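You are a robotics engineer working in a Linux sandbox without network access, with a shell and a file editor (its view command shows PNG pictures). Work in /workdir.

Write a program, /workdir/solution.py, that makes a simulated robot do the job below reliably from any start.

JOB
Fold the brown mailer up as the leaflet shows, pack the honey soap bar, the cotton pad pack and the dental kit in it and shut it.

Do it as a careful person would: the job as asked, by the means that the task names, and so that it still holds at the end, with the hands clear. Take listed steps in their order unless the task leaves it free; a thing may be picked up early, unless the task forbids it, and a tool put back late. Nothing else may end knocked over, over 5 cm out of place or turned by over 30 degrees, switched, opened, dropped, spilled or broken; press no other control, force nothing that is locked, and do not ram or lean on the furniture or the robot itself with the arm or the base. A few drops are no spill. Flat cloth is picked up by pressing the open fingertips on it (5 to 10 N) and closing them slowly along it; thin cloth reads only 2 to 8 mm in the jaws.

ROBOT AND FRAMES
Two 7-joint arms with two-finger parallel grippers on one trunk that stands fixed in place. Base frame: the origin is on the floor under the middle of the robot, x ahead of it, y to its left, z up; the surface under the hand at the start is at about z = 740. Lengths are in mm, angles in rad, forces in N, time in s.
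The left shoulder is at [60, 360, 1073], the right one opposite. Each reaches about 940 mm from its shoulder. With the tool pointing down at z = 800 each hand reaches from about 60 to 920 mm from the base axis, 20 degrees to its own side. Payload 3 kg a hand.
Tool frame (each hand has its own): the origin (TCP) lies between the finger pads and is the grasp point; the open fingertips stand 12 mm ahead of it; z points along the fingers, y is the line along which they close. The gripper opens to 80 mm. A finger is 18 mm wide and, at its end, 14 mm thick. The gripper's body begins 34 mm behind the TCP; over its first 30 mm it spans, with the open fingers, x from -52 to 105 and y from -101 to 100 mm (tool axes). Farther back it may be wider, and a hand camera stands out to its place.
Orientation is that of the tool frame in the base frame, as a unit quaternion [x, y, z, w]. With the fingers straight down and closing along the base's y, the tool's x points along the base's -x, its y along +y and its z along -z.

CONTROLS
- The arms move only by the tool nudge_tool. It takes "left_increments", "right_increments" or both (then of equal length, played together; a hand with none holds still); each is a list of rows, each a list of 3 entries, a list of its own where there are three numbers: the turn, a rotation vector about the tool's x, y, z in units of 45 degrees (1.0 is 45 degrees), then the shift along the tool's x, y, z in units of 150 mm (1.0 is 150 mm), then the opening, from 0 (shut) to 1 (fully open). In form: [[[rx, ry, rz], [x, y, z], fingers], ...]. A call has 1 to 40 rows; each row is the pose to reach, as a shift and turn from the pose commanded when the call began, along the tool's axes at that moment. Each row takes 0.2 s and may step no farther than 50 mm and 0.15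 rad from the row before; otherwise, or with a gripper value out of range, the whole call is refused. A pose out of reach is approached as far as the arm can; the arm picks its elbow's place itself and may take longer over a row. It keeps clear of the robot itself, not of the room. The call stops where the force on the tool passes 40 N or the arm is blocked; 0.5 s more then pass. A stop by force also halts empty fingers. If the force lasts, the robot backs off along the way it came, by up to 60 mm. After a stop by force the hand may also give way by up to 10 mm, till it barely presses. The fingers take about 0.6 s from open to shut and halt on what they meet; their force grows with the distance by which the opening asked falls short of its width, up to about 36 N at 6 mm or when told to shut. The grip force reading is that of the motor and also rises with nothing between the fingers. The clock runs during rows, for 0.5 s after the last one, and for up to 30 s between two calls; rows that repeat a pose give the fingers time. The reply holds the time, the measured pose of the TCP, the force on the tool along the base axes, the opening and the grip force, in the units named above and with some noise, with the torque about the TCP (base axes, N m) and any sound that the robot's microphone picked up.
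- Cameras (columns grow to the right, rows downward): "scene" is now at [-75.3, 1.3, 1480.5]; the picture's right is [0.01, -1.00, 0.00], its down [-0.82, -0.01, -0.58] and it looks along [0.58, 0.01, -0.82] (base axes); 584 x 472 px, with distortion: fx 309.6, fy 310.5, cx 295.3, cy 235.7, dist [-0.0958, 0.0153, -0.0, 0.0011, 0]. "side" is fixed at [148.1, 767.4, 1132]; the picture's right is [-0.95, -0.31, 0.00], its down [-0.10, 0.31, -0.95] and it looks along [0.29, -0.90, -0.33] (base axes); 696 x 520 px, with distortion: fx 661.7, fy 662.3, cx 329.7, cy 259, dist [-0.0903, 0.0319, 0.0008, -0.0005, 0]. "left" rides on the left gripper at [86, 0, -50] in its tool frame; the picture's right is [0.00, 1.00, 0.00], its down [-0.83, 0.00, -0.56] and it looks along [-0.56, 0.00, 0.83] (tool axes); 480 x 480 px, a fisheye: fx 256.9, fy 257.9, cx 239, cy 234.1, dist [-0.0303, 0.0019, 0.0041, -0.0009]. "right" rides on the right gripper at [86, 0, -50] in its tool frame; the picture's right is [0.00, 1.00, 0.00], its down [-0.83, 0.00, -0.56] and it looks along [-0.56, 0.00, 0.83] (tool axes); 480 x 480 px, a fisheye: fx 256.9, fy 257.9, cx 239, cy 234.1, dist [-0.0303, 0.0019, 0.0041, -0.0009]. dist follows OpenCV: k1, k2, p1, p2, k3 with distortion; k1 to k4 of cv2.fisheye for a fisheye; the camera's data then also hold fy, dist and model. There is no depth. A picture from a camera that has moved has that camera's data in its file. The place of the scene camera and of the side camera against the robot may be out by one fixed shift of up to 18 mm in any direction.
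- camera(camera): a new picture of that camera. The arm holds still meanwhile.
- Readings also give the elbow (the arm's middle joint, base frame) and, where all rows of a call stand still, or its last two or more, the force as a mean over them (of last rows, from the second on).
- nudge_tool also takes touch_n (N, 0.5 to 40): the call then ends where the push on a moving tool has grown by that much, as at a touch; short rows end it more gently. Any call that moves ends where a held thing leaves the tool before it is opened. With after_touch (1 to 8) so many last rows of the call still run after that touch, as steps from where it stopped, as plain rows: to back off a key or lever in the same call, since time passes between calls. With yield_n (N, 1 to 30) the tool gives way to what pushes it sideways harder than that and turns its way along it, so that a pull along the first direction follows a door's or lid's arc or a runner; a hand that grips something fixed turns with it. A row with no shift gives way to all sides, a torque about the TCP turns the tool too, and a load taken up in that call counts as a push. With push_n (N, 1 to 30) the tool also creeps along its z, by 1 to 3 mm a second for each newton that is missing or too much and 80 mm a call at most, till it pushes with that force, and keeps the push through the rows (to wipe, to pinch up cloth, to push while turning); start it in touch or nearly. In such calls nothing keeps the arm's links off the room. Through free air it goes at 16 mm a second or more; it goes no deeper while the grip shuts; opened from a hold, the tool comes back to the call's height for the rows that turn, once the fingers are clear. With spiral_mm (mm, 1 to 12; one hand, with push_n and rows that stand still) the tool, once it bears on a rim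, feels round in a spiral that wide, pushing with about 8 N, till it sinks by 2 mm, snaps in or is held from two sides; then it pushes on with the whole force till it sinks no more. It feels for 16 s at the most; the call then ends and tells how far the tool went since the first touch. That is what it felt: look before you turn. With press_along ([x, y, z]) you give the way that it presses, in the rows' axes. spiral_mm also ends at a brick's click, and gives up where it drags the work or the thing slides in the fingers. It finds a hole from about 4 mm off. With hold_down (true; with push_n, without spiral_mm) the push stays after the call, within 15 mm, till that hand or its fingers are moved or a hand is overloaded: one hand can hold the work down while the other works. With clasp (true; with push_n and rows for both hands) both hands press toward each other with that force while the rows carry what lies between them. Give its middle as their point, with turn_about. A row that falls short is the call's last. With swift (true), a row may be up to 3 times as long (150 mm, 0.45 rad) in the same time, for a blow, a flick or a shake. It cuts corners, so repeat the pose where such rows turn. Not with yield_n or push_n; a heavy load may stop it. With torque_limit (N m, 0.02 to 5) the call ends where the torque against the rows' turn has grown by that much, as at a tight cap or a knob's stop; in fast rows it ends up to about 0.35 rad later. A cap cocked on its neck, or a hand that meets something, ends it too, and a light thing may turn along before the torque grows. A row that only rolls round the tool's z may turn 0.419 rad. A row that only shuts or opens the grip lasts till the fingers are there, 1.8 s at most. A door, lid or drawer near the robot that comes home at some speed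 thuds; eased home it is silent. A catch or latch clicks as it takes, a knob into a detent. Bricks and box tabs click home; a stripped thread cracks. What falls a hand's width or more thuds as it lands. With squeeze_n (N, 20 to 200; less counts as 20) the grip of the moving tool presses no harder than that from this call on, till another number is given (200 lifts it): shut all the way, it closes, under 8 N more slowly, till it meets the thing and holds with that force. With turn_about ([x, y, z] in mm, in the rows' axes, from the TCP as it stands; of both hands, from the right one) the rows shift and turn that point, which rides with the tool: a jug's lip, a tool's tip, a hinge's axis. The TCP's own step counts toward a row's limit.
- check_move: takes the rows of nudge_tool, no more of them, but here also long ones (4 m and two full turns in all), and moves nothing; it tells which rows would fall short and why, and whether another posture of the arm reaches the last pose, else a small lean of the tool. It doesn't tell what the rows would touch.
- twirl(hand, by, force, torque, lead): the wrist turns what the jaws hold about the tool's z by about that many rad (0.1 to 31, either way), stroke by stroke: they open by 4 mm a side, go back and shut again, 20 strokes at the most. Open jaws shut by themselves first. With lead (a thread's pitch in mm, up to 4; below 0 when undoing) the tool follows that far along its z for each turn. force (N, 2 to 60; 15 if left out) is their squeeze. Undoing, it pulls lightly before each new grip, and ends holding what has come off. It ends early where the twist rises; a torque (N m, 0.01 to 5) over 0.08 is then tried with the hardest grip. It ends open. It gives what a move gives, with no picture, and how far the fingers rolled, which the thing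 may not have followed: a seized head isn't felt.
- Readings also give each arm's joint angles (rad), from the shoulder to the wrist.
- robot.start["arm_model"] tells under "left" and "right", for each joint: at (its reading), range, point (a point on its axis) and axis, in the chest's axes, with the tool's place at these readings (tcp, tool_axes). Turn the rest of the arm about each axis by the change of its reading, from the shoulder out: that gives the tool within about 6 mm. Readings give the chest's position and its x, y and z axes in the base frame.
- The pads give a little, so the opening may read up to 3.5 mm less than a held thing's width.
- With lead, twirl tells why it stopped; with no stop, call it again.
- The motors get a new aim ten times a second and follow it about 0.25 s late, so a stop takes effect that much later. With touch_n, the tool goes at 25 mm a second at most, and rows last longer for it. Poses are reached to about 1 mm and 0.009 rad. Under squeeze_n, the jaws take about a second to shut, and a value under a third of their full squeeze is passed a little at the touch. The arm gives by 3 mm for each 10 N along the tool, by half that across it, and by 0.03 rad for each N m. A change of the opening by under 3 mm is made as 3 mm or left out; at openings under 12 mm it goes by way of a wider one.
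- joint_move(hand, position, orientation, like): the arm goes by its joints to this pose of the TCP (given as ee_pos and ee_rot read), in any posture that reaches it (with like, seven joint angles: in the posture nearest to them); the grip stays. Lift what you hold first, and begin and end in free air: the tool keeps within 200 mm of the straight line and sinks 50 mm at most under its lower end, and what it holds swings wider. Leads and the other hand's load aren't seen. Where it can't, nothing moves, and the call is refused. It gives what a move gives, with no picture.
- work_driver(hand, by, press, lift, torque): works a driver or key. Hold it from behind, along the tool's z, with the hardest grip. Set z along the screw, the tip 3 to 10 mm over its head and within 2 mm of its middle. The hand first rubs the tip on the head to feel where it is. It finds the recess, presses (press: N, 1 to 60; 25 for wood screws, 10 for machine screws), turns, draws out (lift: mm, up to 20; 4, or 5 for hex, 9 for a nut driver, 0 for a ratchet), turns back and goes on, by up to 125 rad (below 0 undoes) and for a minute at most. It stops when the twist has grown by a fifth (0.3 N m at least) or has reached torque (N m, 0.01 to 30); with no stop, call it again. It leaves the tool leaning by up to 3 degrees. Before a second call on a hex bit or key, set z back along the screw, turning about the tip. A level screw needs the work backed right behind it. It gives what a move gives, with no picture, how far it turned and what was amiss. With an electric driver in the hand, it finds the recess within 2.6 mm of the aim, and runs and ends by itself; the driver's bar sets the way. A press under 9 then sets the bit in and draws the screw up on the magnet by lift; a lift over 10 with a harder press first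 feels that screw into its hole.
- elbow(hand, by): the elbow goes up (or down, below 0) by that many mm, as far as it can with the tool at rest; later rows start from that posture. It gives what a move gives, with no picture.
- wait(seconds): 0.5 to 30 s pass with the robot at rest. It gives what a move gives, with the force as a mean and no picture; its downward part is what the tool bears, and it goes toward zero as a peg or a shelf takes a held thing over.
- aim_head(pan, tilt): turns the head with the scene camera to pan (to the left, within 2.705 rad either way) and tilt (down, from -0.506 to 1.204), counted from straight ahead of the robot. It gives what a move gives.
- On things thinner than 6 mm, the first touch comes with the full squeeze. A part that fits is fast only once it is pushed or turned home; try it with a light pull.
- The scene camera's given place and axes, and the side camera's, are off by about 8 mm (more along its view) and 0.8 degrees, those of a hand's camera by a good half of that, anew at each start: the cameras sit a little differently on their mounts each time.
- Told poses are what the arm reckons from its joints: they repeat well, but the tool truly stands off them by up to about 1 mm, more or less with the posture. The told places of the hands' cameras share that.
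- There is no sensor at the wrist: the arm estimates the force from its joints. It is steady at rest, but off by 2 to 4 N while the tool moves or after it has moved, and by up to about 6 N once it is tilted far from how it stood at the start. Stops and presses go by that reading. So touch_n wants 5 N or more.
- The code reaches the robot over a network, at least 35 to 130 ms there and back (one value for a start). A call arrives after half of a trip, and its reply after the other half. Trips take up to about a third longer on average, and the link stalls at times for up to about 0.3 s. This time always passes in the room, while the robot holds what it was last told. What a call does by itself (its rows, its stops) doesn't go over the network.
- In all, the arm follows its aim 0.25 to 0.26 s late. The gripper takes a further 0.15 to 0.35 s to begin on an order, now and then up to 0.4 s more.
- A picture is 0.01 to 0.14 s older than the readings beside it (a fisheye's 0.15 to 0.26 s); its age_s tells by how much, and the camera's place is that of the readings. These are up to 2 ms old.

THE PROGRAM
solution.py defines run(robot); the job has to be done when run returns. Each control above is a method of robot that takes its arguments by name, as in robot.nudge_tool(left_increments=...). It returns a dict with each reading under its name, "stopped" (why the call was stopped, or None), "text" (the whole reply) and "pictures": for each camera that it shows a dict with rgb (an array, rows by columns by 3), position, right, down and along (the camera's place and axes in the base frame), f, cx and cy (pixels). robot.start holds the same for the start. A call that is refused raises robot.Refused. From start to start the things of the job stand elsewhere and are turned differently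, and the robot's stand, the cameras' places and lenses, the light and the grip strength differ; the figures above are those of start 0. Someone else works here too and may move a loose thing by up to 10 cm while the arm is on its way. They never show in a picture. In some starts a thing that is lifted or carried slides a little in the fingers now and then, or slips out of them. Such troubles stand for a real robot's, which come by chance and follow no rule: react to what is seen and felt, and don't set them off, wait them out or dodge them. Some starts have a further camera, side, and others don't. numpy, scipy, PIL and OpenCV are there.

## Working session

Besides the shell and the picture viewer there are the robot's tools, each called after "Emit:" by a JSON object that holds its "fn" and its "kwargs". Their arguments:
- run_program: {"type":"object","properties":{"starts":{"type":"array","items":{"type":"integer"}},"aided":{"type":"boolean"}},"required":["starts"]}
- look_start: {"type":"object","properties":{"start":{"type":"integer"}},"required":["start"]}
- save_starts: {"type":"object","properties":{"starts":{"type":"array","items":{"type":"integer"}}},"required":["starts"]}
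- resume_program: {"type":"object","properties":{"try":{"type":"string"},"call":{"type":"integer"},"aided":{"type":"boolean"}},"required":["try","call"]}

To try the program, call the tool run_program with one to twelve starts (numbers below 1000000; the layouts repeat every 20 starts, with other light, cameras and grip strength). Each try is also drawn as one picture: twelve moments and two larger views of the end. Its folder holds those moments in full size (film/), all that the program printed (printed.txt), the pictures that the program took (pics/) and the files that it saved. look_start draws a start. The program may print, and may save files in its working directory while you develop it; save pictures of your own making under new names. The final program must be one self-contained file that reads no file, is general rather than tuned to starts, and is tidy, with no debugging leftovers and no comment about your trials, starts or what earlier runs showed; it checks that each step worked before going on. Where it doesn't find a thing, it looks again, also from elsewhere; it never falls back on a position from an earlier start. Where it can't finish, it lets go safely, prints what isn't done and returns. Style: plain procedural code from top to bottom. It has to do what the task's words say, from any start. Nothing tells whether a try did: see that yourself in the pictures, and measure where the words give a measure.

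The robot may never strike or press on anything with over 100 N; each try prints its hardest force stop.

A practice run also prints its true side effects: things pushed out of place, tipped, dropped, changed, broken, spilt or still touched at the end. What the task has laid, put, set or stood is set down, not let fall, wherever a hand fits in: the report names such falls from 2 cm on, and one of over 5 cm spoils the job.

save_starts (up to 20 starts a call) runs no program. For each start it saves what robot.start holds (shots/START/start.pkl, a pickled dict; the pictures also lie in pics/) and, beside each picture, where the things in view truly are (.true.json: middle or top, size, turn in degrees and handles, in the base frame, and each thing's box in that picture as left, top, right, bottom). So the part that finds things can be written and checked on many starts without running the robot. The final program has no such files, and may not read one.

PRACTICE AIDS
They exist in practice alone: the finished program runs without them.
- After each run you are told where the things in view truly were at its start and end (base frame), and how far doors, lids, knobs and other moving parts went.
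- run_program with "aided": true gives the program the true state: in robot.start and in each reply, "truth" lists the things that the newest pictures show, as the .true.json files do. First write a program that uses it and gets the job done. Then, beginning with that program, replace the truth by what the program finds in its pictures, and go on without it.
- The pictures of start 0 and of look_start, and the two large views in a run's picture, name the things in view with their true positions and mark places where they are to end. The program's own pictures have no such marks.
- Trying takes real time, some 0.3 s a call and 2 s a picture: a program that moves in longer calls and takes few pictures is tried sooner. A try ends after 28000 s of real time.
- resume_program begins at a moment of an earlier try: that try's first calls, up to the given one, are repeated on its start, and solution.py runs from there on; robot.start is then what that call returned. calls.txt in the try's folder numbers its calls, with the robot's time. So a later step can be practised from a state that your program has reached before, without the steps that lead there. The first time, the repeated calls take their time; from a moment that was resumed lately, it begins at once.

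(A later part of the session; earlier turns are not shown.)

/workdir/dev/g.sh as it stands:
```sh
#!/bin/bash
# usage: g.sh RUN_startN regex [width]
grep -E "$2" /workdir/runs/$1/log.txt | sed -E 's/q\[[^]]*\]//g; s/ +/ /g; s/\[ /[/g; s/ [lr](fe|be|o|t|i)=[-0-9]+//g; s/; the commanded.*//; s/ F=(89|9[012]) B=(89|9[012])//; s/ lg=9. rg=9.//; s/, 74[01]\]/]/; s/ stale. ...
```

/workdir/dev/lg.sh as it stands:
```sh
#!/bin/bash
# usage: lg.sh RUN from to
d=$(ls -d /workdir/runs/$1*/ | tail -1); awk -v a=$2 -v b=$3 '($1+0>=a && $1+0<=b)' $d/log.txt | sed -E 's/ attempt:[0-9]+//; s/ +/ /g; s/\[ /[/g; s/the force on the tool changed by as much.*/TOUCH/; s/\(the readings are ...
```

```bash
cd /workdir; cat dev/src/b_motion.py; cat dev/src/d_plan.py
```

```text
# ---------------------------------------------------------------- moving the hands

TIPS = (0, 0, 12)                               # between the fingertips, in the tool's frame
FLANK = (-9, 0, 12)                             # the fingertips' edge that faces away from the camera
PALM = -34

# Where a hand looks from: how far ahead of the mailer, to its own side and up, and its camera's bearing.
VANTAGES = ((-30, 240, 282, 110), (20, 200, 320, 70), (-20, 340, 300, 140))
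SURVEY_VANTAGES = ((-60, 190, 250, 140), (0, 160, 130, 50), VANTAGES[0])

# Joint angles with the elbow up and with the elbow out. With it out, a hand can lean toward the robot
# without passing the pose in which forearm and hand are in line and the wrist flips.
POSTURES = {'left': ((0.6, 0., 0., 2.3, 0., 0.9, -0.45), (-0.8, 0.95, 1.7, 2.2, -0.95, 1.3, 0.2)),
            'right': ((0., -0.3, 0., 2.55, 0., 0.9, -1.3), (1.25, -1.1, -1.2, 2.45, -1., 1.45, -0.6))}


def measured(hand):
    reading = S['reading']
    return np.array(reading[hand + '_ee_pos'], float), Rotation.from_quat(reading[hand + '_ee_rot']).as_matrix()


def tip_height(hand):
    position, axes = measured(hand)
    return (position + axes @ TIPS)[2]


def width(hand):
    return S['reading'][hand + '_gripper_width']


def mailer_frame(place=None):
    x, y, yaw = S['place'] if place is None else place
    return np.array([x, y, S['table']]), rz(yaw)


def at(point, axes, opening, spot=TIPS):
    """The pose that puts a spot of the tool on a point given in the mailer's frame."""
    origin, turn = mailer_frame()
    return origin + turn @ (np.asarray(point, float) - axes @ np.asarray(spot, float)), turn @ axes, opening


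def shifted(hand, by, opening=None):
    """The pose last asked for, shifted along the mailer's axes."""
    position, axes, grip = S['aim'][hand]
    return position + mailer_frame()[1] @ np.asarray(by, float), axes, grip if opening is None else opening


def give(hand):
    """How far the hand is pushed off its aim, along the mailer's axes."""
    return mailer_frame()[1].T @ (measured(hand)[0] - S['aim'][hand][0])


def off_aim(hand):
    (position, axes), aim = measured(hand), S['aim'][hand]
    return max(np.linalg.norm(position - aim[0]), 150 * Rotation.from_matrix(axes.T @ aim[1]).magnitude())


def swing_and_bearing(hand, axes):
    """Axes as a lean from the vertical and a bearing within the wrist's range, in radians."""
    pivot = np.cross(-Z, axes[:, 2])
    size = np.linalg.norm(pivot)
    swing = pivot / max(size, 1e-9) * np.arctan2(size, -axes[2, 2])
    camera = Rotation.from_rotvec(-swing).apply(axes[:, 0])
    bearing = wrap(np.degrees(np.arctan2(camera[1], camera[0])), WRIST_MIDDLE[hand])
    return np.array([swing[0], swing[1], np.radians(bearing)])


def rows_through(ways, step):
    """Short rows through the poses of one or both hands, slowing down toward the end."""
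    now = {hand: S['aim'][hand] for hand in ways}
    rows = {hand: [] for hand in ways}
    count = max(len(way) for way in ways.values())
    for index in range(count):
        goal = {hand: way[min(index, len(way) - 1)] for hand, way in ways.items()}
        start = {hand: swing_and_bearing(hand, now[hand][1]) for hand in ways}
        turn = {hand: swing_and_bearing(hand, goal[hand][1]) - start[hand] for hand in ways}
        distance = max(np.linalg.norm(goal[hand][0] - now[hand][0]) for hand in ways)
        angle = max(np.linalg.norm(turn[hand][:2]) + abs(turn[hand][2]) for hand in ways)
        parts = max(1, int(np.ceil(max(distance / step, angle / 0.14) - 1e-6)))
        shares = [k / parts for k in range(1, parts + 1)]
        if index == count - 1 and max(distance, 200 * angle) / parts > 12:
            shares = shares[:-1] + [1 - rest / parts for rest in (0.45, 0.17, 0.04, 0)]
        for hand in ways:
            position, _, opening = now[hand]
            for share in shares:
                swing = start[hand] + share * turn[hand]
                axes = Rotation.from_rotvec([*swing[:2], 0]).as_matrix() @ leaning(rz(np.degrees(swing[2])) @ X)
                rows[hand].append((position + share * (goal[hand][0] - position), axes,
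                                   opening + share * (goal[hand][2] - opening)))
            now[hand] = rows[hand][-1]
    return rows


def increments(hand, rows):
    position, axes, _ = S['aim'][hand]
    return [[(Rotation.from_matrix(axes.T @ turned).as_rotvec() / (np.pi / 4)).tolist(),
             (axes.T @ (moved - position) / 150).tolist(), float(np.clip(opening / 80, 0, 1))]
            for moved, turned, opening in rows]


def note(reading):
    S['reading'] = reading
    S['clicks'] += sum(line.count('click') for line in reading['text'].split('\n') if line.startswith('heard'))
    return reading


def move(ways, step=45., **options):
    """Take each hand named in `ways` through its poses. Returns whether an asked-for touch ended the move."""
    rows = rows_through({hand: way if isinstance(way, list) else [way] for hand, way in ways.items()}, step)
    done, total, resumed = 0, len(next(iter(rows.values()))), 0
    while done < total:
        part = {hand: rows[hand][done:done + 40] for hand in rows}
        reading = note(S['robot'].nudge_tool(
            **{hand + '_increments': increments(hand, part[hand]) for hand in part}, **options))
        S['aim'].update({hand: part[hand][-1] for hand in part})
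        why = reading['stopped'] or ''
        missed = {hand: off_aim(hand) for hand in part}
        if not why and 'out of reach' in reading['text'] and max(missed.values()) > 12:
            why = 'a pose is out of reach'
        for hand in HANDS:
            if why or f'{hand} hand out of reach' in reading['text']:
                S['aim'][hand] = (*measured(hand), S['aim'][hand][2])
        if not why:
            done += 40
        elif 'touch_n' in options and 'as much as' in why:
            return True
        elif 'left the tool' in why and not S['carrying'] and resumed < 6:
            # Card that slides between the fingertips while it is folded is reported as lost.
            hand, resumed = next(iter(part)), resumed + 1
            done += int(np.argmin([np.linalg.norm(row[0] - measured(hand)[0]) for row in part[hand]]))
        else:
            raise Stopped(why)
    return False


def set_fingers(hand, opening, rows=4, **options):
    move({hand: [shifted(hand, (0, 0, 0), opening)] * rows}, **options)


def wait(seconds):
    note(S['robot'].wait(seconds=seconds))


def touch_down(hand, reach):
    if not move({hand: shifted(hand, (0, 0, -reach))}, step=0.7, touch_n=5):
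        raise Stopped('nothing is under the fingers')


def hold_down(hand, push, sideways=(0, 0)):
    """Press the card under the fingertips onto the table, without dragging it."""
    touch_down(hand, 14)
    move({hand: [shifted(hand, (0, 0, -push / 3.2))] * 3}, step=3)
    felt = mailer_frame()[1].T @ np.array(S['reading'][hand + '_wrist_force'])
    move({hand: [shifted(hand, (felt - (*sideways, push)) / (4, 4, 2.6))] * 3}, step=3)


def parked(hand, vantage=VANTAGES[0]):
    """Above and beside the mailer, where the hand's camera sees it and no flap reaches."""
    (ahead, aside, up, bearing), s = vantage, SIDE[hand]
    return mailer_frame()[0] + (ahead, -s * aside, up), leaning(rz(-s * bearing) @ X), 80.


def park(*hands):
    move({hand: parked(hand) for hand in hands or HANDS})


def settle(hand, elbow_out):
    """Park the hand with its arm in a known posture, which also undoes a flipped wrist."""
    like, joints = np.array(POSTURES[hand][elbow_out]), np.array(S['reading'][hand + '_joint angles'])
    position, axes, _ = parked(hand)
    if np.abs(joints - like)[[1, 4, 5]].max() < 0.55:
        return
    try:
        note(S['robot'].joint_move(hand=hand, position=position.tolist(), like=like.tolist(),
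                                   orientation=Rotation.from_matrix(axes).as_quat().tolist()))
    except S['robot'].Refused:
        return
    S['aim'][hand] = (*measured(hand), S['aim'][hand][2])


def withdraw():
    """After a stop: let go of what is held and draw both hands back and up, or aside where an arm is in the way."""
    S['carrying'] = False
    for stage in ('open', 'back', 'up', 'aside', 'up'):
        for hand in HANDS:
            position, axes, opening = S['aim'][hand]
            below = S['table'] + 270 - position[2]
            way = {'open': [(position, axes, min(80., width(hand) + 24))] * 4,
                   'back': (position - 70 * axes[:, 2], axes, opening),
                   'up': (position + below * Z, axes, opening),
                   'aside': (position + (30, -SIDE[hand] * 100, 0), axes, opening)}[stage]
            try:
                if below > 15:
                    move({hand: way}, step=15)
            except Stopped:
                continue


# ---------------------------------------------------------------- room on the table

def filled(*parts):
    """Points that cover rectangles of the mailer's frame, each given as (half width, front, back)."""
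    return np.array([(x, y) for half, front, back in parts for x in np.linspace(-half, half, int(half / 12) + 2)
                     for y in np.linspace(front, back, int((back - front) / 24) + 2)])


FLAT_OUTLINE = filled((235, -58, 58), (148, -122, 207), (81, 207, 292))
WALLED_OUTLINE = filled((235, -58, 58), (148, -80, 207), (81, 207, 292))
OPEN_OUTLINE = filled((235, -58, 58), (148, -80, 170))
BOX_OUTLINE = filled((102, -60, 60), (90, 60, 110))
OPEN_BOX_OUTLINE = filled((102, -60, 60), (142, 70, 135))
PICKING_ROOM = filled((180, -60, 150), (130, 150, 230)) - (45, 0)

# For each stage of the work: the best place, how far from the table's edge the mailer's middle has to be,
# what has to be free round it, and where the left wrist gets farthest from its shoulder.
STAGES = {'swing': ((455, -165), 35, WALLED_OUTLINE, (-141, 201, 312)),
          'sides': ((490, -165), 95, OPEN_OUTLINE, (-141, 100, 240)),
          'packing': ((445, -130), 85, PICKING_ROOM, (-34, 20, 250)),
          'lid': ((445, -115), 85, BOX_OUTLINE, (34, 130, 385))}


def signed_distance(mask):
    inner, outer = (cv2.distanceTransform(np.uint8(m), cv2.DIST_L2, 5) for m in (mask, ~mask))
    return (inner - outer) * MAP_STEP


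def map_table(view):
    """Find the table's top and all that stands on it but the mailer."""
    points = map_points()
    tint = sample(view['tint'], project(view, points))
    glaring = tint[..., 2] > np.log(248)
    tint = cv2.GaussianBlur(np.nan_to_num(tint - S['table tint']['scene'], nan=1.), (0, 0), 0.8)
    bare = (abs(tint[..., 0]) < 0.09) & (abs(tint[..., 1]) < 0.12) & (abs(tint[..., 2] + 0.25) < 0.6) & ~glaring
    _, labels, stats, _ = cv2.connectedComponentsWithStats(
        cv2.morphologyEx(np.uint8(bare), cv2.MORPH_OPEN, np.ones((5, 5))))
    areas = stats[1:, cv2.CC_STAT_AREA]
    large = np.isin(labels, 1 + np.flatnonzero(areas > 0.2 * areas.max()))
    top = np.zeros(bare.shape, np.uint8)
    cv2.fillConvexPoly(top, cv2.convexHull(cv2.findNonZero(np.uint8(large))), 1)
    S['inside'] = signed_distance(top > 0)
    mailer = np.zeros(bare.shape, np.uint8)
    mailer[cells(spread(S['place'][None], FLAT_OUTLINE)[0])] = 1
    card = (signed_distance(mailer == 0) < 35) & (tint[..., 1] < 0.2)
    things = ~bare & ~card & (S['inside'] > 12)
    S['clear'] = signed_distance(cv2.morphologyEx(np.uint8(things), cv2.MORPH_OPEN, np.ones((3, 3))) == 0)
    S['picking hand'] = np.full(bare.shape, np.inf)


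def spread(places, points):
    """Where points of the mailer's frame lie on the table, for each of these places."""
    (c, s), (x, y) = cos_sin(places[:, 2:]), np.asarray(points, float)[:, :2].T
    return np.dstack([places[:, :1] + c * x - s * y, places[:, 1:2] + s * x + c * y])


def cells(points):
    return tuple(np.clip(np.rint((points[..., k] - axis[0]) / MAP_STEP).astype(int), 0, len(axis) - 1)
                 for k, axis in enumerate((MAP_X, MAP_Y)))


def shortfall(kind, places, points, margin):
    """By how much the points fail to lie `margin` inside the table's edge, or clear of things or of a hand."""
    return np.maximum(margin - S[kind][cells(spread(places, points))].min(axis=1), 0)


def place_costs(stage):
    """Places for the mailer, the last being where it is now, and how badly each suits this stage."""
    ideal, from_edge, outline, wrist = STAGES[stage]
    places = np.array([(x, y, yaw) for x in range(380, 601, 10) for y in range(-360, -59, 10)
                       for yaw in (-96, -91, -86, -81, -76)], float)
    places = np.vstack([places, [*S['place'][:2], wrap(S['place'][2], -90)]])
    reach = np.hypot(np.linalg.norm(spread(places, [wrist])[:, 0] - SHOULDER['left'], axis=1),
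                     S['table'] + wrist[2] - SHOULDER_HEIGHT)
    cost = (np.linalg.norm(places[:, :2] - ideal, axis=1) / 8 + abs(places[:, 2] + 86) / 2
            + np.maximum(reach - 735, 0) + np.maximum(ideal[0] - 30 - places[:, 0], 0) / 2
            + shortfall('inside', places, [(0, 0)], from_edge)
            + shortfall('clear', places, outline, 20) * (0.3 if stage == 'packing' else 1)
            + shortfall('clear', places, BOX_OUTLINE, 20)
            + shortfall('picking hand', places, OPEN_BOX_OUTLINE, 20) * (2 if stage == 'packing' else 0))
    return places, cost


def best_place(stage):
    places, cost = place_costs(stage)
    return places[-1 if cost[-1] < cost.min() + 3 else np.argmin(cost)]


def well_placed(stage):
    _, cost = place_costs(stage)
    return cost[-1] < cost.min() + 12


def route(start, goal, outline):
    """Places from start to goal, by way of the detour that keeps the mailer clear of other things."""
    goal = np.array([*goal[:2], start[2] + wrap(goal[2] - start[2])])
    parts = int(np.clip(abs(goal[2] - start[2]) / 8, 4, 12))
    best = None
    for x in range(-120, 121, 30):
        for y in range(-120, 121, 30):
            for share in (0.5, 0.1, 0.9):
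                halfway = np.array([*(start[:2] + goal[:2]) / 2 + (x, y), start[2] + share * (goal[2] - start[2])])
                way = np.array(between([start, halfway, goal], parts))
                cost = (np.hypot(x, y) / 30 + abs(share - 0.5) + shortfall('clear', way, outline, 12).mean() * 2
                        + shortfall('inside', way, [(0, 0)], 35).max())
                if best is None or cost < best[0]:
                    best = cost, way
    return best[1]
```

```bash
cd /workdir; cat dev/f.sh; cat dev/aid.py | head -80; grep -n "^1[45][0-9] " runs/083_start139/log.txt | cut -c1-420 | head -14
```

```text
#!/bin/bash
# usage: f.sh RUN from to ; compact call lines, only changed angles
/workdir/dev/lg.sh $1 $2 $3 400 | sed -E 's/q\[[^]]*\]//g; s/ (fold_side|fold_box|shut_box|pack_goods):[0-9]+//; s/ +/ /g; s/; the commanded.*//' | python3 -c "
import sys,re
last={}
for l in sys.stdin:
    def f(m):
        k,v=m.group(1),int(m.group(2)); o=last.get(k)
        if o is not None and abs(o-v)<1: return ''
        last[k]=v; return m.group(0)
    def g(m):
        o=last.get('M'); last['M']=m.group(0)
        return '' if o==m.group(0) else m.group(0)
    print(re.sub(r' M\[.*?t\d+',g,re.sub(r' ([a-zA-Z]{1,3})=(-?\d+)',f,l.rstrip()))[:230])
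"


# ---------------------------------------------------------------- DEV AID
import pickle, sys, traceback
TR = {}
NAMES = {'front': 'front wall', 'back': 'back wall', 'lid': 'lid', 'tuck': 'tuck flap'}
for _h in HANDS:
    NAMES.update({f'{_h} front ear': f'{_h} front ear', f'{_h} back ear': f'{_h} back ear', f'{_h} wall': f'{_h} outer wall',
                  f'{_h} top': f'{_h} wall top', f'{_h} inner': f'{_h} inner wall', f'{_h} wing': f'{_h} lid wing'})
SHORT = {k: (k[0].upper() if ' ' not in k else ''.join(w[0] for w in k.replace('wing', 'g').replace('wall', 'o').split())) for k in NAMES}
LOG = {'calls': 0, 'n': 0, 'fresh': set()}
np.set_printoptions(precision=1, suppress=True, linewidth=200)
_note = note


def true_folds():
    return {k: TR['brown mailer ' + v]['now'] for k, v in NAMES.items() if 'brown mailer ' + v in TR}


def state():
    m = TR.get('brown mailer')
    return (' '.join(f'{SHORT[k]}={v:.0f}' for k, v in true_folds().items() if abs(v) > 1.5)
            + (f" M{[int(v) for v in m['centre']]} y{m['yaw']:.0f} t{m['tilt']}" if m else ''))


def note(reading):
    _note(reading)
    f = sys._getframe(1)
    names = []
    while f and f.f_code.co_name != 'repeat' and len(names) < 4:
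        names.append(f'{f.f_code.co_name}:{f.f_lineno}' if f.f_code.co_name not in ('move', 'wait') else '')
        f = f.f_back
    extra = [l for l in reading['text'].split('\n') if not l.startswith(('clock', 'left_', 'right_', 'chest', 'head ', 'stops so', 'left joints', 'right joints'))]
    hands = ''
    if 'inside' in S and not reading.get('pictures'):
        o, T = mailer_frame()
        for h in HANDS:
            p, R = measured(h)
            F = T.T @ np.array(reading[h + '_wrist_force'])
            if p[2] < S['table'] + 240:
                hands += f" |{h[0]} {np.rint(T.T @ (p + R @ TIPS - o)).astype(int)} F{np.rint(F).astype(int)} w{width(h):.{1 if width(h) < 15 else 0}f} q{np.array(reading[h + '_joint angles'])[[2, 4, 5, 6]]}"
    LOG['file'].write(f"{LOG['calls']} t{reading['clock']:.0f} {' '.join(n for n in names if n)}{hands} {state()} {'!! ' + ' '.join(extra)[:200] if extra else ''}\n")
    LOG['file'].flush()
    return reading


def true_place():
    m = TR['brown mailer']
    place = np.array([*m['centre'][:2], m['yaw']], float)
    return place


def keep(what, views):
    LOG['n'] += 1
    pickle.dump({'what': what, 'call': LOG['calls'], 'truth': dict(TR), 'fresh': set(LOG['fresh']),
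                 'views': [{k: v for k, v in view.items() if k in ('rgb', 'name', 'position', 'told axes', 'f', 'fy', 'cx', 'cy', 'dist', 'model')} for view in views],
                 'S': {k: v for k, v in S.items() if k not in ('robot', 'reading', 'views')}}, open(f"look{LOG['n']:02d}.pkl", 'wb'))


def say(*a):
    line = ' '.join(str(x) for x in a)
    LOG['file'].write('## ' + line + '\n')
    LOG['file'].flush()


print = say


def goods_text():
    o, T = mailer_frame(true_place())
    return ' '.join(f"{n.split()[1]}{np.rint(T.T @ (np.array(TR[n]['centre']) - o)).astype(int)}y{wrap(TR[n]['yaw'] - true_place()[2], 0, 180):.0f}t{TR[n]['tilt']}" for n in GOODS if n in TR)


_run = run


class Spy:
    def __init__(self, robot):
        self.robot, self.start, self.Refused = robot, robot.start, robot.Refused

125:143 t417 take_wall:839 fold_side:1212 |r [ 70 -63  35] F[ 3 -3 -1] w56 q[-0.7 -0.8 -0.3 -0.8] F=68 B=80 lfe=88 lbe=87 rfe=86 rbe=89 ro=50 rt=57 ri=26 M[470, -234, 741] y-86 t0 
126:144 t420 take_wall:840 fold_side:1212 |r [ 70 -64  36] F[ 3 -2  2] w2.8 q[-0.7 -0.8 -0.3 -0.8] F=77 B=76 lfe=88 lbe=87 rfe=86 rbe=89 ro=49 rt=57 ri=26 M[471, -235, 741] y-85 t0 
127:145 t422 take_wall:843 fold_side:1212 |r [ 70 -57  36] F[ 3 -1  2] w2.8 q[ 0.4 -0.7  0.2 -1. ] F=89 B=76 lfe=88 lbe=87 rfe=86 rbe=89 ro=49 rt=57 ri=26 M[471, -235, 742] y-86 t0 
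128:146 t423 press_wall:847 fold_side:1213 |r [ 70 -56  36] F[ 3 -3 10] w2.8 q[ 0.5 -0.6  0.2 -1.1] F=91 B=76 lfe=88 lbe=87 rfe=87 rbe=89 ro=49 rt=57 ri=26 M[471, -235, 741] y-86 t0 
129:147 t427 clamp_ears:1105 fold_side:1214 |l [-99  11  23] F[0 1 0] w40 q[ 0.9 -1.1  0.9  1.5] |r [ 70 -56  36] F[ 4 -4 12] w2.8 q[ 0.5 -0.6  0.2 -1.1] F=91 B=76 lfe=88 lbe=87 rfe=87 rbe=89 ro=49 rt=57 ri=26 M[471, -235, 741] y-86 t0 
130:148 t429 clamp_ears:1106 fold_side:1214 |l [-99   9  15] F[ 0 -2  4] w40 q[ 0.9 -1.1  0.9  1.5] |r [ 70 -56  36] F[ 3 -3 10] w2.8 q[ 0.5 -0.6  0.2 -1.1] F=91 B=76 lfe=88 lbe=88 rfe=87 rbe=89 ro=49 rt=57 ri=26 M[471, -235, 741] y-86 t0 
131:149 t431 clamp_ears:1107 fold_side:1214 |l [-99   0   9] F[0 4 5] w40 q[ 0.9 -1.1  0.9  1.6] |r [ 70 -56  36] F[ 4 -4 10] w2.8 q[ 0.5 -0.6  0.2 -1.1] F=91 B=76 lfe=87 lbe=88 rfe=87 rbe=89 ro=49 rt=57 ri=26 M[471, -235, 741] y-86 t0 
132:150 t433 clamp_ears:1108 fold_side:1214 |l [-99   0   9] F[0 3 8] w3.2 q[ 0.9 -1.1  0.9  1.6] |r [ 70 -56  36] F[ 4 -4 10] w2.8 q[ 0.5 -0.6  0.2 -1.1] F=91 B=76 lfe=84 lbe=84 rfe=87 rbe=89 ro=49 rt=57 ri=26 M[471, -235, 741] y-86 t0 
133:151 t439 release_wall:852 fold_side:1215 |l [-98  -1   9] F[ 0 -3  8] w2.8 q[ 0.9 -1.1  0.9  1.6] |r [ 70 -81 112] F[ 2 -1 -2] w56 q[-1.2 -2.5 -0.3  0.9] F=90 B=86 lfe=85 lbe=84 rfe=87 rbe=89 ro=49 rt=57 ri=26 M[465, -236, 742] y-88 t0 
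134:152 t442 curl_side:1145 raise_side:1165 |l [-98  -1   9] F[-1 -2  9] w2.8 q[ 0.9 -1.1  0.9  1.6] |r [125 -47 133] F[ 2 -3 -1] w62 q[ 0.6 -2.9 -0.6  1.7] F=90 B=86 lfe=85 lbe=84 rfe=87 rbe=89 ro=49 rt=57 ri=26 M[465, -235, 742] y-89 t0 !! right hand out of reach, approached as far as the arm can: row 8 (row 8: joint 5, 6 at its end (1 is at the shoulder); short by 4.0 mm and 0.035 rad)
136:153 t444 withdraw:319 |l [-98  -1   9] F[0 1 0] w27 q[ 0.9 -1.1  0.9  1.6] |r [125 -47 133] F[ 3 -3 -2] w62 q[ 0.6 -2.9 -0.6  1.7] F=88 B=84 lfe=86 lbe=85 rfe=87 rbe=89 ro=49 rt=57 ri=26 M[465, -235, 741] y-89 t0 
137:154 t446 withdraw:319 |l [-98  -1   9] F[0 1 0] w27 q[ 0.9 -1.1  0.9  1.6] |r [125 -47 133] F[ 3 -3 -2] w80 q[ 0.6 -2.9 -0.6  1.7] F=88 B=84 lfe=86 lbe=85 rfe=87 rbe=89 ro=49 rt=57 ri=26 M[465, -235, 741] y-89 t0 
138:155 t448 withdraw:319 |l [-100    0   75] F[0 0 0] w27 q[ 1.  -1.   1.   1.5] |r [125 -47 133] F[ 3 -3 -1] w80 q[ 0.6 -2.9 -0.6  1.7] F=88 B=79 lfe=86 lbe=85 rfe=87 rbe=89 ro=49 rt=57 ri=26 M[465, -235, 741] y-89 t0 
139:156 t448 withdraw:319 |l [-100    0   75] F[0 0 0] w27 q[ 1.  -1.   1.   1.5] |r [127 -49 138] F[ 3 -2  0] w80 q[ 0.6 -2.8 -0.6  1.7] F=88 B=79 lfe=86 lbe=85 rfe=87 rbe=89 ro=49 rt=57 ri=26 M[465, -235, 741] y-89 t0 !! right hand out of reach, approached as far as the arm can: row 1 (row 1: joint 5, 6 at its end (1 is at the shoulder); short by 9.0 mm and 0.017 rad)
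```

```bash
cd /workdir; for s in 128 137 120; do echo "== $s"; dev/g.sh 083_start$s 'Broken|!!' 260; done; for r in runs/083_start1*; do grep -h "roll_side:1136" $r/log.txt | cut -c1-200 | head -2; done
```

```text
== 128
13 t21 touch_down:270 feel_table:909 |l [0 -45 3] F[0 0 0] w0.0 M[452, -193, 742] y-95 t0 !! row 11 (left hand):  changed by as much as was asked
22 t44 touch_down:270 hold_down:276 |l [2 -139 12] F[-1 0 -1] w0.0 |r [0 26 8] F[1 -1 2] w71 M[452, -193] y-95 t0 !! row 11 (right hand):  changed by as much as was asked
45 t108 touch_down:270 hold_down:276 |l [-67 -58 37] F[-1 0 1] w2.9 |r [65 108 10] F[0 -1 4] w0.0 F=90 M[450, -189, 742] y-86 t0 !! row 12 (right hand):  changed by as much as was asked
138 t409 lock_side:1187 fold_side:1217 |l [-99 0 9] F[-2 -1 9] w3.2 |r [98 -27 25] F[5 -1 6] w9.4 F=86 B=90 M[489, -195] y-87 t0 !! heard: click, click
163 t466 roll_side:1130 raise_side:1163 |l [-289 -7 28] F[0 0 1] w50 |r [57 -57 36] F[-2 0 1] w2.9 F=90 B=88 M[490, -194, 742] y-87 t1 !! row 17 (left hand):  passed its limit at 42 N (the readings are from after the stop)
## Broken off (lock the left side): row 17 (left hand):  passed its limit at 42 N (the readings are from after the stop)
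178 t499 roll_side:1130 raise_side:1163 |l [-289 -9 28] F[-1 0 3] w50 |r [56 -58 36] F[-1 0 2] w2.9 F=90 B=88 M[490, -195, 742] y-87 t0 !! row 17 (left hand):  passed its limit at 40 N (the readings are from after the stop)
## Broken off (lock the left side): row 17 (left hand):  passed its limit at 40 N (the readings are from after the stop)
212 t579 lock_side:1187 fold_side:1209 |l [-94 -8 25] F[-1 0 5] w9.5 M[491, -196] y-87 t0 !! heard: click, click
## Broken off (pack the honey soap bar): INJECTED drop.
297 t748 set_down:1421 pack:1445 |l [36 18 29] F[-1 0 1] w56 L=-42 T=52 M[450, -199] y-86 t0 !! row 6 (left hand):  changed by as much as was asked
371 t948 touch_down:270 steady_box:1313 |l [-101 0 68] F[0 0 1] w64 L=5 T=68 M[429, -115] y-86 t0 !! row 11 (left hand):  changed by as much as was asked
391 t994 press_lid:1366 |r [0 -42 65] F[0 0 2] w60 L=91 T=88 M[423, -117] y-86 t0 !! row 19 (right hand):  changed by as much as was asked
== 137
13 t23 touch_down:270 feel_table:909 |l [-1 -45 3] F[-1 1 1] w0.0 M[493, -246, 742] y-80 t0 !! row 14 (left hand):  changed by as much as was asked
22 t47 touch_down:270 hold_down:276 |l [3 -139 12] F[0 1 -1] w0.0 |r [-1 26 8] F[-1 0 1] w71 M[493, -246] y-80 t0 !! row 12 (right hand):  changed by as much as was asked
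45 t114 touch_down:270 hold_down:276 |l [-66 -57 38] F[-1 0 2] w2.9 |r [65 109 10] F[0 0 3] w0.0 F=90 M[451, -211, 742] y-86 t0 !! row 14 (right hand):  changed by as much as was asked
133 t403 lock_side:1180 fold_side:1217 |l [-99 -1 9] F[1 0 4] w2.9 |r [95 -28 29] F[-2 -3 -1] w9.3 F=87 B=90 M[487, -210, 742] y-84 t0 !! row 2 (left hand):  passed its limit at 40 N (the readings are from after the stop)
## Broken off (lock the right side): row 2 (left hand):  passed its limit at 40 N (the readings are from after the stop)
160 t468 lock_side:1187 fold_side:1217 |l [-98 1 9] F[-2 0 12] w2.9 |r [94 -28 28] F[0 -1 7] w9.6 F=91 B=83 M[485, -209] y-86 t0 !! heard: click, click
194 t552 lock_side:1186 fold_side:1209 |l [-95 -8 25] F[-2 1 2] w9.4 M[482, -204, 742] y-88 t0 !! heard: click, click
230 t638 set_fingers:262 |l [-34 11 114] F[-1 0 -1] w80 L=-42 T=52 M[481, -204] y-88 t0 !! heard: thud
## Broken off (pack the honey soap bar): INJECTED drop.
251 t678 set_down:1421 pack:1445 |l [35 18 29] F[-1 1 0] w56 L=-42 T=52 M[481, -204] y-88 t0 !! row 6 (left hand):  changed by as much as was asked
325 t884 touch_down:270 steady_box:1313 |l [-102 -1 66] F[-1 1 2] w66 L=4 T=68 M[428, -122] y-86 t0 !! row 13 (left hand):  changed by as much as was asked
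== 120
13 t22 touch_down:270 feel_table:909 |l [0 -46 3] F[1 1 -1] w0.0 M[403, -195, 742] y-76 t0 !! row 14 (left hand):  changed by as much as was asked
21 t43 touch_down:270 hold_down:276 |l [2 -139 12] F[1 2 0] w0.0 |r [0 27 8] F[-2 -2 1] w71 M[403, -195] y-76 t0 !! row 12 (right hand):  changed by as much as was asked
27 t54 pry_front_wall:931 fold_front_wall:955 |l [2 -119 38] F[0 1 -1] w0.0 |r [0 28 8] F[-2 -2 -1] w71 F=12 M[406, -193, 742] y-75 t0 !! row 13 (right hand):  passed its limit at 40 N (the readings are from after the stop)
## Broken off (fold up the front wall): row 13 (right hand):  passed its limit at 40 N (the readings are from after the stop)
32 t65 withdraw:319 |l [2 -125 216] F[0 2 -1] w24 |r [-1 63 68] F[1 -1 -1] w80 F=12 M[406, -193, 742] y-75 t0 !! left hand out of reach, approached as far as the arm can: row 9 (row 9: the arm would meet the other arm; short by 14.0 mm and 0.0 rad)
42 t89 touch_down:270 feel_table:909 |l [0 -45 3] F[0 1 0] w0.0 F=12 M[406, -193] y-75 t0 !! row 13 (left hand):  changed by as much as was asked
50 t110 touch_down:270 hold_down:276 |l [4 -139 12] F[1 3 0] w0.0 |r [0 27 8] F[-1 1 1] w70 F=12 M[406, -193] y-75 t0 !! row 13 (right hand):  changed by as much as was asked
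74 t179 touch_down:270 hold_down:276 |l [-67 -57 36] F[1 2 0] w2.9 |r [65 108 10] F[0 -2 1] w0.0 F=90 M[422, -169, 742] y-86 t0 !! row 14 (right hand):  changed by as much as was asked
164 t468 lock_side:1187 fold_side:1217 |l [-98 0 10] F[3 2 10] w3.1 |r [96 -28 26] F[2 -2 6] w9.6 F=84 B=89 M[505, -195] y-85 t0 !! heard: click, click
201 t557 lock_side:1187 fold_side:1209 |l [-95 -7 24] F[-1 -2 3] w9.4 M[508, -189, 742] y-83 t0 !! heard: click, click
331 t876 touch_down:270 steady_box:1313 |l [-102 1 65] F[0 2 1] w64 L=5 T=68 M[429, -117] y-86 t0 !! row 13 (left hand):  changed by as much as was asked
351 t922 press_lid:1366 |r [0 -42 65] F[1 1 2] w60 L=91 T=88 M[423, -118] y-86 t0 !! row 20 (right hand):  changed by as much as was asked
158 t453 roll_side:1136 raise_side:1163 |l [-98   0  11] F[ 2  1 11] w2.9 q[ 0.9 -1.1  0.9  1.5] |r [107  -8  18] F[-4 -1  8] w80 q[-2.4 -0.6  0.3  0.3] F=83 B=89 lfe=87 lbe=88 rfe=89 rbe=92 ro=89 rt=
191 t534 roll_side:1136 raise_side:1163 |l [-107   -8   18] F[0 2 4] w80 q[ 0.8 -1.1  0.5  1.5] |r [ 56 -57  36] F[ 1 -1 16] w2.9 q[-2.  -1.3  0.6 -0.8] F=89 B=89 lfe=90 lbe=90 lo=90 lt=99 li=54 rfe=9
137 t403 roll_side:1136 raise_side:1163 |l [-99   0   8] F[ 1 -2  8] w2.9 q[ 0.9 -1.   1.   1.4] |r [107  -9  16] F[-4 -1  4] w80 q[-2.3 -0.7  0.4  0.3] F=87 B=91 lfe=89 lbe=89 rfe=90 rbe=92 ro=89 rt=
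172 t488 roll_side:1136 raise_side:1163 |l [-107   -8   17] F[ 0 -2  6] w80 q[ 0.9 -1.   0.6  1.4] |r [ 55 -58  36] F[ 2  0 19] w2.9 q[-2.  -1.3  0.6 -0.9] F=89 B=89 lfe=90 lbe=90 lo=89 lt=98 li=51 rf
142 t431 roll_side:1136 raise_side:1163 |l [-99   0   9] F[ 1  0 10] w3.1 q[ 0.9 -1.   0.9  1.5] |r [107  -8  17] F[-2 -1  2] w80 q[-0.2  0.9  0.4 -0.9] F=84 B=90 lfe=88 lbe=89 rfe=90 rbe=92 ro=89 rt=
176 t516 roll_side:1136 raise_side:1163 |l [-107   -8   17] F[2 1 4] w80 q[ 0.8 -1.   0.5  1.6] |r [ 54 -58  37] F[ 0 -3 16] w3.1 q[-1.9 -1.4  0.9 -0.9] F=89 B=90 lfe=90 lbe=90 lo=90 lt=98 li=53 rfe=9
130 t389 roll_side:1136 raise_side:1163 |l [-99   0   9] F[0 0 9] w2.9 q[ 0.9 -1.1  0.9  1.5] |r [108  -9  17] F[-2  0  6] w80 q[-0.   0.9  0.3 -0.8] F=86 B=90 lfe=87 lbe=87 rfe=90 rbe=90 ro=89 rt=98 
196 t543 roll_side:1136 raise_side:1163 |l [-107   -8   18] F[1 1 2] w80 q[ 0.9 -1.1  0.5  1.5] |r [ 55 -57  36] F[ 1 -1 18] w2.8 q[-2.  -1.5  0.7 -0.6] F=89 B=88 lfe=90 lbe=90 lo=89 lt=98 li=51 rfe=9
130 t393 roll_side:1136 raise_side:1163 |l [-99  -1   9] F[0 1 8] w2.9 q[ 0.9 -1.1  0.9  1.5] |r [107 -11  17] F[-2 -3  4] w80 q[ 0.   0.9  0.3 -0.7] F=84 B=90 lfe=88 lbe=89 rfe=90 rbe=92 ro=89 rt=90 
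164 t476 roll_side:1136 raise_side:1163 |l [-107   -9   18] F[0 1 4] w80 q[ 0.8 -1.2  0.5  1.6] |r [ 57 -58  36] F[ 0 -1 16] w2.9 q[-2.  -1.5  0.7 -0.7] F=89 B=90 lfe=90 lbe=90 lo=90 lt=98 li=51 rfe=9
128 t380 roll_side:1136 raise_side:1163 |l [-99   0   9] F[-1 -1 11] w2.8 q[ 0.6 -0.8  0.7  1.4] |r [107  -8  17] F[-1 -1  3] w80 q[-2.3 -0.9  0.4  0.6] F=88 B=90 lfe=88 lbe=89 rfe=90 rbe=90 ro=89 rt=
161 t460 roll_side:1136 raise_side:1163 |l [-107   -9   18] F[-1  0  8] w80 q[ 0.6 -0.7  0.2  1.3] |r [ 56 -58  36] F[ 3 -2 19] w2.8 q[-2.  -1.4  0.6 -0.7] F=89 B=90 lfe=90 lbe=90 lo=89 lt=98 li=51 rf
129 t390 roll_side:1136 raise_side:1163 |l [-98   0   8] F[2 0 8] w2.9 q[ 0.6 -0.8  0.6  1.3] |r [106  -8  17] F[-1  0  8] w80 q[ 0.1  0.9  0.3 -0.7] F=89 B=90 lfe=90 lbe=90 rfe=91 rbe=92 ro=89 rt=98 
164 t477 roll_side:1136 raise_side:1163 |l [-107   -8   18] F[2 0 4] w80 q[ 0.9 -1.3  0.6  1.5] |r [ 56 -58  36] F[ 1 -2 19] w2.9 q[-2.  -1.5  0.7 -0.5] F=89 B=90 lfe=90 lbe=90 lo=90 lt=98 li=51 rfe=9
131 t391 roll_side:1136 raise_side:1163 |l [-100   -1    9] F[ 1  0 11] w2.9 q[ 0.9 -1.1  0.9  1.5] |r [107  -8  17] F[0 0 3] w80 q[-0.2  0.9  0.4 -0.9] F=89 B=90 lfe=85 lbe=85 rfe=91 rbe=92 ro=89 rt=
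165 t475 roll_side:1136 raise_side:1163 |l [-108  -10   18] F[ 3 -1  9] w80 q[ 0.8 -1.1  0.5  1.5] |r [ 55 -59  36] F[ 2 -1 16] w2.7 q[-1.9 -1.5  0.8 -0.8] F=89 B=89 lfe=90 lbe=90 lo=89 lt=98 li=53 rf
129 t382 roll_side:1136 raise_side:1163 |l [-99   0   9] F[0 0 9] w2.9 q[ 0.8 -1.   1.   1.4] |r [107  -8  17] F[-1 -2  4] w80 q[-2.3 -0.7  0.4  0.2] F=88 B=90 lfe=88 lbe=89 rfe=91 rbe=91 ro=89 rt=98 
162 t463 roll_side:1136 raise_side:1163 |l [-107   -8   18] F[1 1 2] w80 q[ 0.8 -0.9  0.5  1.5] |r [ 57 -57  35] F[ 1 -1 13] w2.9 q[-2.  -1.2  0.6 -1.1] F=89 B=90 lfe=90 lbe=90 lo=89 lt=98 li=52 rfe=9
130 t397 roll_side:1136 raise_side:1163 |l [-99   0   9] F[ 0 -1 10] w2.9 q[ 0.9 -1.1  0.9  1.5] |r [107  -8  17] F[0 0 3] w80 q[-0.1  0.9  0.4 -0.9] F=88 B=90 lfe=88 lbe=88 rfe=92 rbe=93 ro=90 rt=99 
187 t536 roll_side:1136 raise_side:1163 |l [-107   -8   17] F[-1  1  4] w80 q[ 0.9 -1.2  0.5  1.5] |r [ 54 -57  37] F[ 2 -1 17] w2.9 q[-2.  -1.5  0.8 -0.6] F=89 B=88 lfe=90 lbe=90 lo=90 lt=98 li=56 rf
130 t394 roll_side:1136 raise_side:1163 |l [-100    0    9] F[ 4 -1  9] w2.6 q[ 0.9 -1.2  0.9  1.5] |r [107  -8  17] F[-1 -2  2] w80 q[ 0.   0.9  0.3 -0.7] F=87 B=91 lfe=89 lbe=89 rfe=90 rbe=90 ro=89 
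164 t480 roll_side:1136 raise_side:1163 |l [-107   -8   18] F[3 1 6] w80 q[ 0.9 -1.2  0.5  1.6] |r [ 56 -59  36] F[ 1 -2 16] w2.6 q[-2.  -1.5  0.7 -0.6] F=89 B=90 lfe=90 lbe=90 lo=89 lt=98 li=51 rfe=9
130 t390 roll_side:1136 raise_side:1163 |l [-98  -1   8] F[1 1 0] w2.8 q[ 0.6 -0.8  0.7  1.4] |r [106  -8  18] F[-1 -2  0] w80 q[ 0.1  0.9  0.3 -0.8] F=89 B=89 lfe=88 lbe=88 rfe=90 rbe=90 ro=89 rt=98 
```

```bash
cd /workdir; cat dev/src/f_packing.py; grep -n "GOODS\b" dev/src/a_geometry.py; sed -n '/^GOODS/,/^$/p' dev/src/*.py | head -20; sed -n '/^def .*good/,/^$/p' dev/src/c*.py | head -150
```

```text
# ---------------------------------------------------------------- packing

def packed(name):
    origin, turn = mailer_frame()
    x, y, _ = turn.T @ (seek_good(name)['top'] - origin)
    return abs(x) < 80 and abs(y) < 50


def pick_pose(name, good, opening, above=0.):
    """The kit is taken across its width near one end, the other two across their length."""
    turn, bearing, offset, lean = (0, 45, 38, 17) if name == KIT else (90, 130, 14, 3)
    toward = rz(wrap(good['state'][3] + turn, bearing, 180)) @ X
    axes = leaning(toward, lean)
    return good['top'] + offset * toward + (above - 7.5) * Z - axes @ TIPS, axes, opening


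def drop_pose(name, opening, above=0.):
    """The hand's body does not fit into the box, so it is rolled to reach deeper."""
    if name == KIT:
        axes = rz(-2.3) @ rx(8) @ outward('left')
        return at((-38, np.interp(above, (0, 11), (-9, -14)), 40.5 + above), axes, opening)
    s = -1 if name == SOAP else 1
    return at((34 * s + 1, np.interp(above, (22, 38), (17, 11)), 25 + above), outward('left', 90, 3, -10 * s), opening)


def take_good(name):
    """Come down on one of the goods, checking on the way that it still lies there, and grip it."""
    good = seek_good(name)
    for above in (110, 40, 0):
        opening = min(good['width'] + 24, 80)
        move({'left': [pick_pose(name, good, opening, height) for height in (min(above + 40, 110), max(above, 14))]})
        if above == 0 and move({'left': pick_pose(name, good, opening)}, step=3, touch_n=8):
            raise Stopped(f'the fingers have landed on something beside the {name}')
        seen = find_good(name, [shoot('left')], good)
        if seen and above == 110:
            good = seen
        if not seen or np.linalg.norm(seen['top'] - good['top']) > 9:
            raise Stopped(f'the {name} is not where it was')
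    set_fingers('left', 0, 7, squeeze_n=20)
    if abs(width('left') - good['width']) > 6:
        raise Stopped(f'the {name} is not between the fingers')
    return good


def pack(name, trial):
    def held():
        return abs(width('left') - good['width']) < 6

    def set_down(pose):
        move({'left': pose(0)}, step=2, touch_n=6)
        S['carrying'] = False
        set_fingers('left', good['width'] + 6, 5)
        move({'left': [pose(good['width'] + 6, 30), pose(good['width'] + 6, 110)]}, step=15)

    move({'right': shifted('right', (40, 0, 0))})
    good = take_good(name)
    S['carrying'] = True
    over_box = drop_pose(name, 0, 90)
    way = [pick_pose(name, good, 0, 20), pick_pose(name, good, 0, 120),
           (over_box[0] + mailer_frame()[1] @ (-200, -30, 0), *over_box[1:]), over_box]
    try:
        move({'left': way + [drop_pose(name, 0, 65)]}, step=30)
        if not held():
            raise Stopped(f'the {name} has slipped out')
        if move({'left': drop_pose(name, 0, 38)}, step=4, touch_n=8):
            raise Stopped(f'the {name} has met the rim')
    except Stopped:
        if held():
            passed = 1 + int(np.argmin([np.linalg.norm(pose[0] - measured('left')[0]) for pose in way]))
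            move({'left': way[:passed][::-1]}, step=20)
            set_down(partial(pick_pose, name, good))
        raise
    move({'left': [drop_pose(name, 0, 22), drop_pose(name, 0, 11)]}, step=4, touch_n=8)
    set_down(partial(drop_pose, name))
39:GOODS = {SOAP: (66., 44., 18.), PADS: (58., 46., 17.), KIT: (105., 28., 17.)}
GOODS = {SOAP: (66., 44., 18.), PADS: (58., 46., 17.), KIT: (105., 28., 17.)}
MAP_STEP = 5.
MAP_X, MAP_Y = np.arange(150, 1150, MAP_STEP), np.arange(-800, 700, MAP_STEP)

def good_model(name, length, breadth, height):
    corners = mirrored([(length / 2, -breadth / 2), (length / 2, breadth / 2)])
    return build_model(name, {name: (None, (0, 0), (0, 1), corners)}, height / 2, 4)

def find_good(name, views, expected=None):
    """Fit one of the goods, lying flat or on its long side. The tray's rim and shade hide its lowest 4 mm."""
    length, breadth, height = GOODS[name]
    guesses = [(expected['model'], expected['state'], expected['width'], 0.1)] if expected else []
    for across, up, favour in ((breadth, height, 0.), (height, breadth, -0.2)):
        model = good_model(name, length, across, up - 4)
        state, match = find_flat(model, views, 8 + model['half'], S['inside'] > 10)
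        if match > (0.17 if len(views) > 1 else 0.35):
            guesses += [(model, state + (0, 0, 0, turn, 0, 0), across if name == KIT else length, favour)
                        for turn in (0, 90)]
    good, best = None, 0.15
    for model, guess, grip, favour in guesses:
        state, found = refine(model, guess, np.array([10, 10, 0.7, 10, 0.01, 0.01]), views, (12, 8, 5, 3, 2))
        if found + favour > best:
            good = {'model': model, 'state': state, 'top': state[:3] + model['half'] * Z, 'width': grip}
            best = found + favour
    return good

def seek_good(name):
    for vantage in (None, *VANTAGES[1:], VANTAGES[0]):
        if vantage:
            S['views'] = views_from(vantage)
        for views in (S['views'], *([view] for view in S['views'])):
            good = find_good(name, views)
            if good:
                return good
    raise Unfinished(f'find the {name}')
```

```bash
cd /workdir; grep -E "^(11[89]|12[0-9]|130) " runs/083_start139/log.txt | sed -E 's/ F=.*//; s/ fold_side:[0-9]+//; s/ +/ /g' | cut -c1-200; cat dev/t_sing.py; sed -n 1,60p dev/kin.py
```

```text
118 t355 take_wall:839 |r [ 67 -64 35] F[ 1 -1 -2] w56 q[-0.3 1.8 0.3 -3.1]
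119 t357 take_wall:840 |r [ 67 -64 35] F[ 2 -1 -2] w2.8 q[-0.3 1.8 0.3 -3.1]
120 t359 take_wall:843 |r [ 67 -57 36] F[ 2 -1 -1] w2.8 q[-0.4 1.2 0.4 -2.5]
121 t360 press_wall:847 |r [ 67 -56 35] F[ 1 -3 8] w2.8 q[-0.4 1.1 0.4 -2.4]
122 t364 clamp_ears:1105 |l [-100 25 27] F[0 3 0] w40 q[ 0.6 -0.7 0.7 1.3] |r [ 67 -56 35] F[ 2 -3 7] w2.8 q[-0.4 1.1 0.4 -2.4]
123 t366 clamp_ears:1106 |l [-99 25 20] F[0 1 3] w40 q[ 0.6 -0.7 0.7 1.3] |r [ 67 -56 35] F[ 2 -3 7] w2.8 q[-0.4 1.1 0.4 -2.4]
124 t369 clamp_ears:1107 |l [-100 1 8] F[-1 4 6] w40 q[ 0.6 -0.8 0.7 1.4] |r [ 67 -56 35] F[ 2 -3 7] w2.8 q[-0.4 1.1 0.4 -2.5]
125 t370 clamp_ears:1108 |l [-99 1 8] F[0 4 6] w3.2 q[ 0.6 -0.8 0.7 1.4] |r [ 67 -56 35] F[ 2 -3 7] w2.8 q[-0.4 1.1 0.4 -2.5]
126 t374 release_wall:852 |l [-98 -1 8] F[0 0 8] w3.0 q[ 0.6 -0.8 0.7 1.4] |r [ 67 -80 112] F[ 2 0 -1] w56 q[-0.3 1.1 0.2 -2.4]
127 t379 roll_side:1130 raise_side:1163 |l [-98 -1 8] F[2 0 7] w3.0 q[ 0.6 -0.8 0.7 1.4] |r [256 -8 43] F[ 2 -1 -2] w50 q[-0.1 0.5 0.4 -0.8]
128 t381 roll_side:1131 raise_side:1163 |l [-98 -1 8] F[0 0 9] w2.8 q[ 0.6 -0.8 0.7 1.4] |r [225 -8 85] F[ 1 -1 -1] w64 q[-0.2 0.5 0.5 -0.7]
129 t384 roll_side:1132 raise_side:1163 |l [-98 0 8] F[1 0 9] w2.8 q[ 0.6 -0.8 0.7 1.4] |r [155 -8 96] F[ 1 -1 -1] w80 q[-0.1 0.6 0.5 -0.6]
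130 t390 roll_side:1136 raise_side:1163 |l [-98 -1 8] F[1 1 0] w2.8 q[ 0.6 -0.8 0.7 1.4] |r [106 -8 18] F[-1 -2 0] w80 q[ 0.1 0.9 0.3 -0.8]
import re,glob,sys,collections
import numpy as np
res=collections.defaultdict(list)
for run in sys.argv[1:]:
  for f in sorted(glob.glob(f'runs/{run}_start*/log.txt')):
    st=f.split('start')[1].split('/')[0]
    for l in open(f):
        if l.startswith('#'): continue
        names=' '.join(n.split(':')[0] for n in l.split('|')[0].split()[2:5] if ':' in n)
        for h,q in re.findall(r'\|([lr]) \[[^\]]*\] F\[[^\]]*\] w\S+ q\[([^\]]*)\]',l):
            q=np.array(q.split(),float)
            if q[2]<0.45: res[(names,h)].append((st,q[2]))
for k,v in res.items():
    d={}
    for s,q in v: d[s]=min(d.get(s,9),q)
    print(k,' '.join(f'{s}:{q:.1f}' for s,q in d.items()))
import numpy as np, pickle
from scipy.spatial.transform import Rotation as Rot
M=pickle.load(open('/workdir/shots/0/start.pkl','rb'))['arm_model']
def rot(a,t):
    K=np.array([[0,-a[2],a[1]],[a[2],0,-a[0]],[-a[1],a[0],0]]); return np.eye(3)+np.sin(t)*K+(1-np.cos(t))*K@K
class Arm:
    def __init__(s,h):
        m=M[h]; s.h=h; s.at=np.array(m['at']); s.lo,s.hi=np.array(m['range']).T
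        s.pt=np.array(m['point'])+[0,0,1073]; s.ax=np.array(m['axis']); s.ax/=np.linalg.norm(s.ax,axis=1)[:,None]
        s.tcp=np.array(m['tcp'])+[0,0,1073]; s.R=np.array(m['tool_axes']).T
    def fk(s,q):
        R=np.eye(3); t=np.zeros(3); P=[];A=[];T=[]
        for i in range(7):
            p=R@s.pt[i]+t; a=R@s.ax[i]; P.append(p);A.append(a)
            Q=rot(a,q[i]-s.at[i]); R=Q@R; t=Q@(t-p)+p; T.append((R,t))
        return R@s.tcp+t,R@s.R,np.array(P),np.array(A)
    def ik(s,p,R,q,it=40,pull=0.15):
        q=q.copy(); mid=(s.lo+s.hi)/2; half=(s.hi-s.lo)/2
        for k in range(it):
            x,Rx,P,A=s.fk(q); e=np.r_[(p-x)/300,Rot.from_matrix(R@Rx.T).as_rotvec()]
            J=np.vstack([np.cross(A,x-P).T/300,A.T]); Ji=J.T@np.linalg.inv(J@J.T+1e-4*np.eye(6))
            u=(q-mid)/half; g=-u**7*3-np.array([0,0,.3*q[2],0,0,0,0])
            dq=Ji@e+(np.eye(7)-Ji@J)@g*pull*(k<it-4)
            q=np.clip(q+dq*min(1,0.3/(abs(dq).max()+1e-9)),s.lo,s.hi)
        x,Rx,_,_=s.fk(q)
        return q,np.linalg.norm(p-x)+300*Rot.from_matrix(R@Rx.T).magnitude()
    def margin(s,q): return np.minimum(q-s.lo,s.hi-q)
    def solve(s,p,R):
        best=None
        for q7 in (-2.8,-0.8,1.2):
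            q=s.at.copy(); q[6]=q7
            q,e=s.ik(p,R,q)
            sc=s.margin(q).min()-e
            if best is None or sc>best[0]: best=(sc,q,e)
        return best[1:]
ARM={h:Arm(h) for h in ('left','right')}
```

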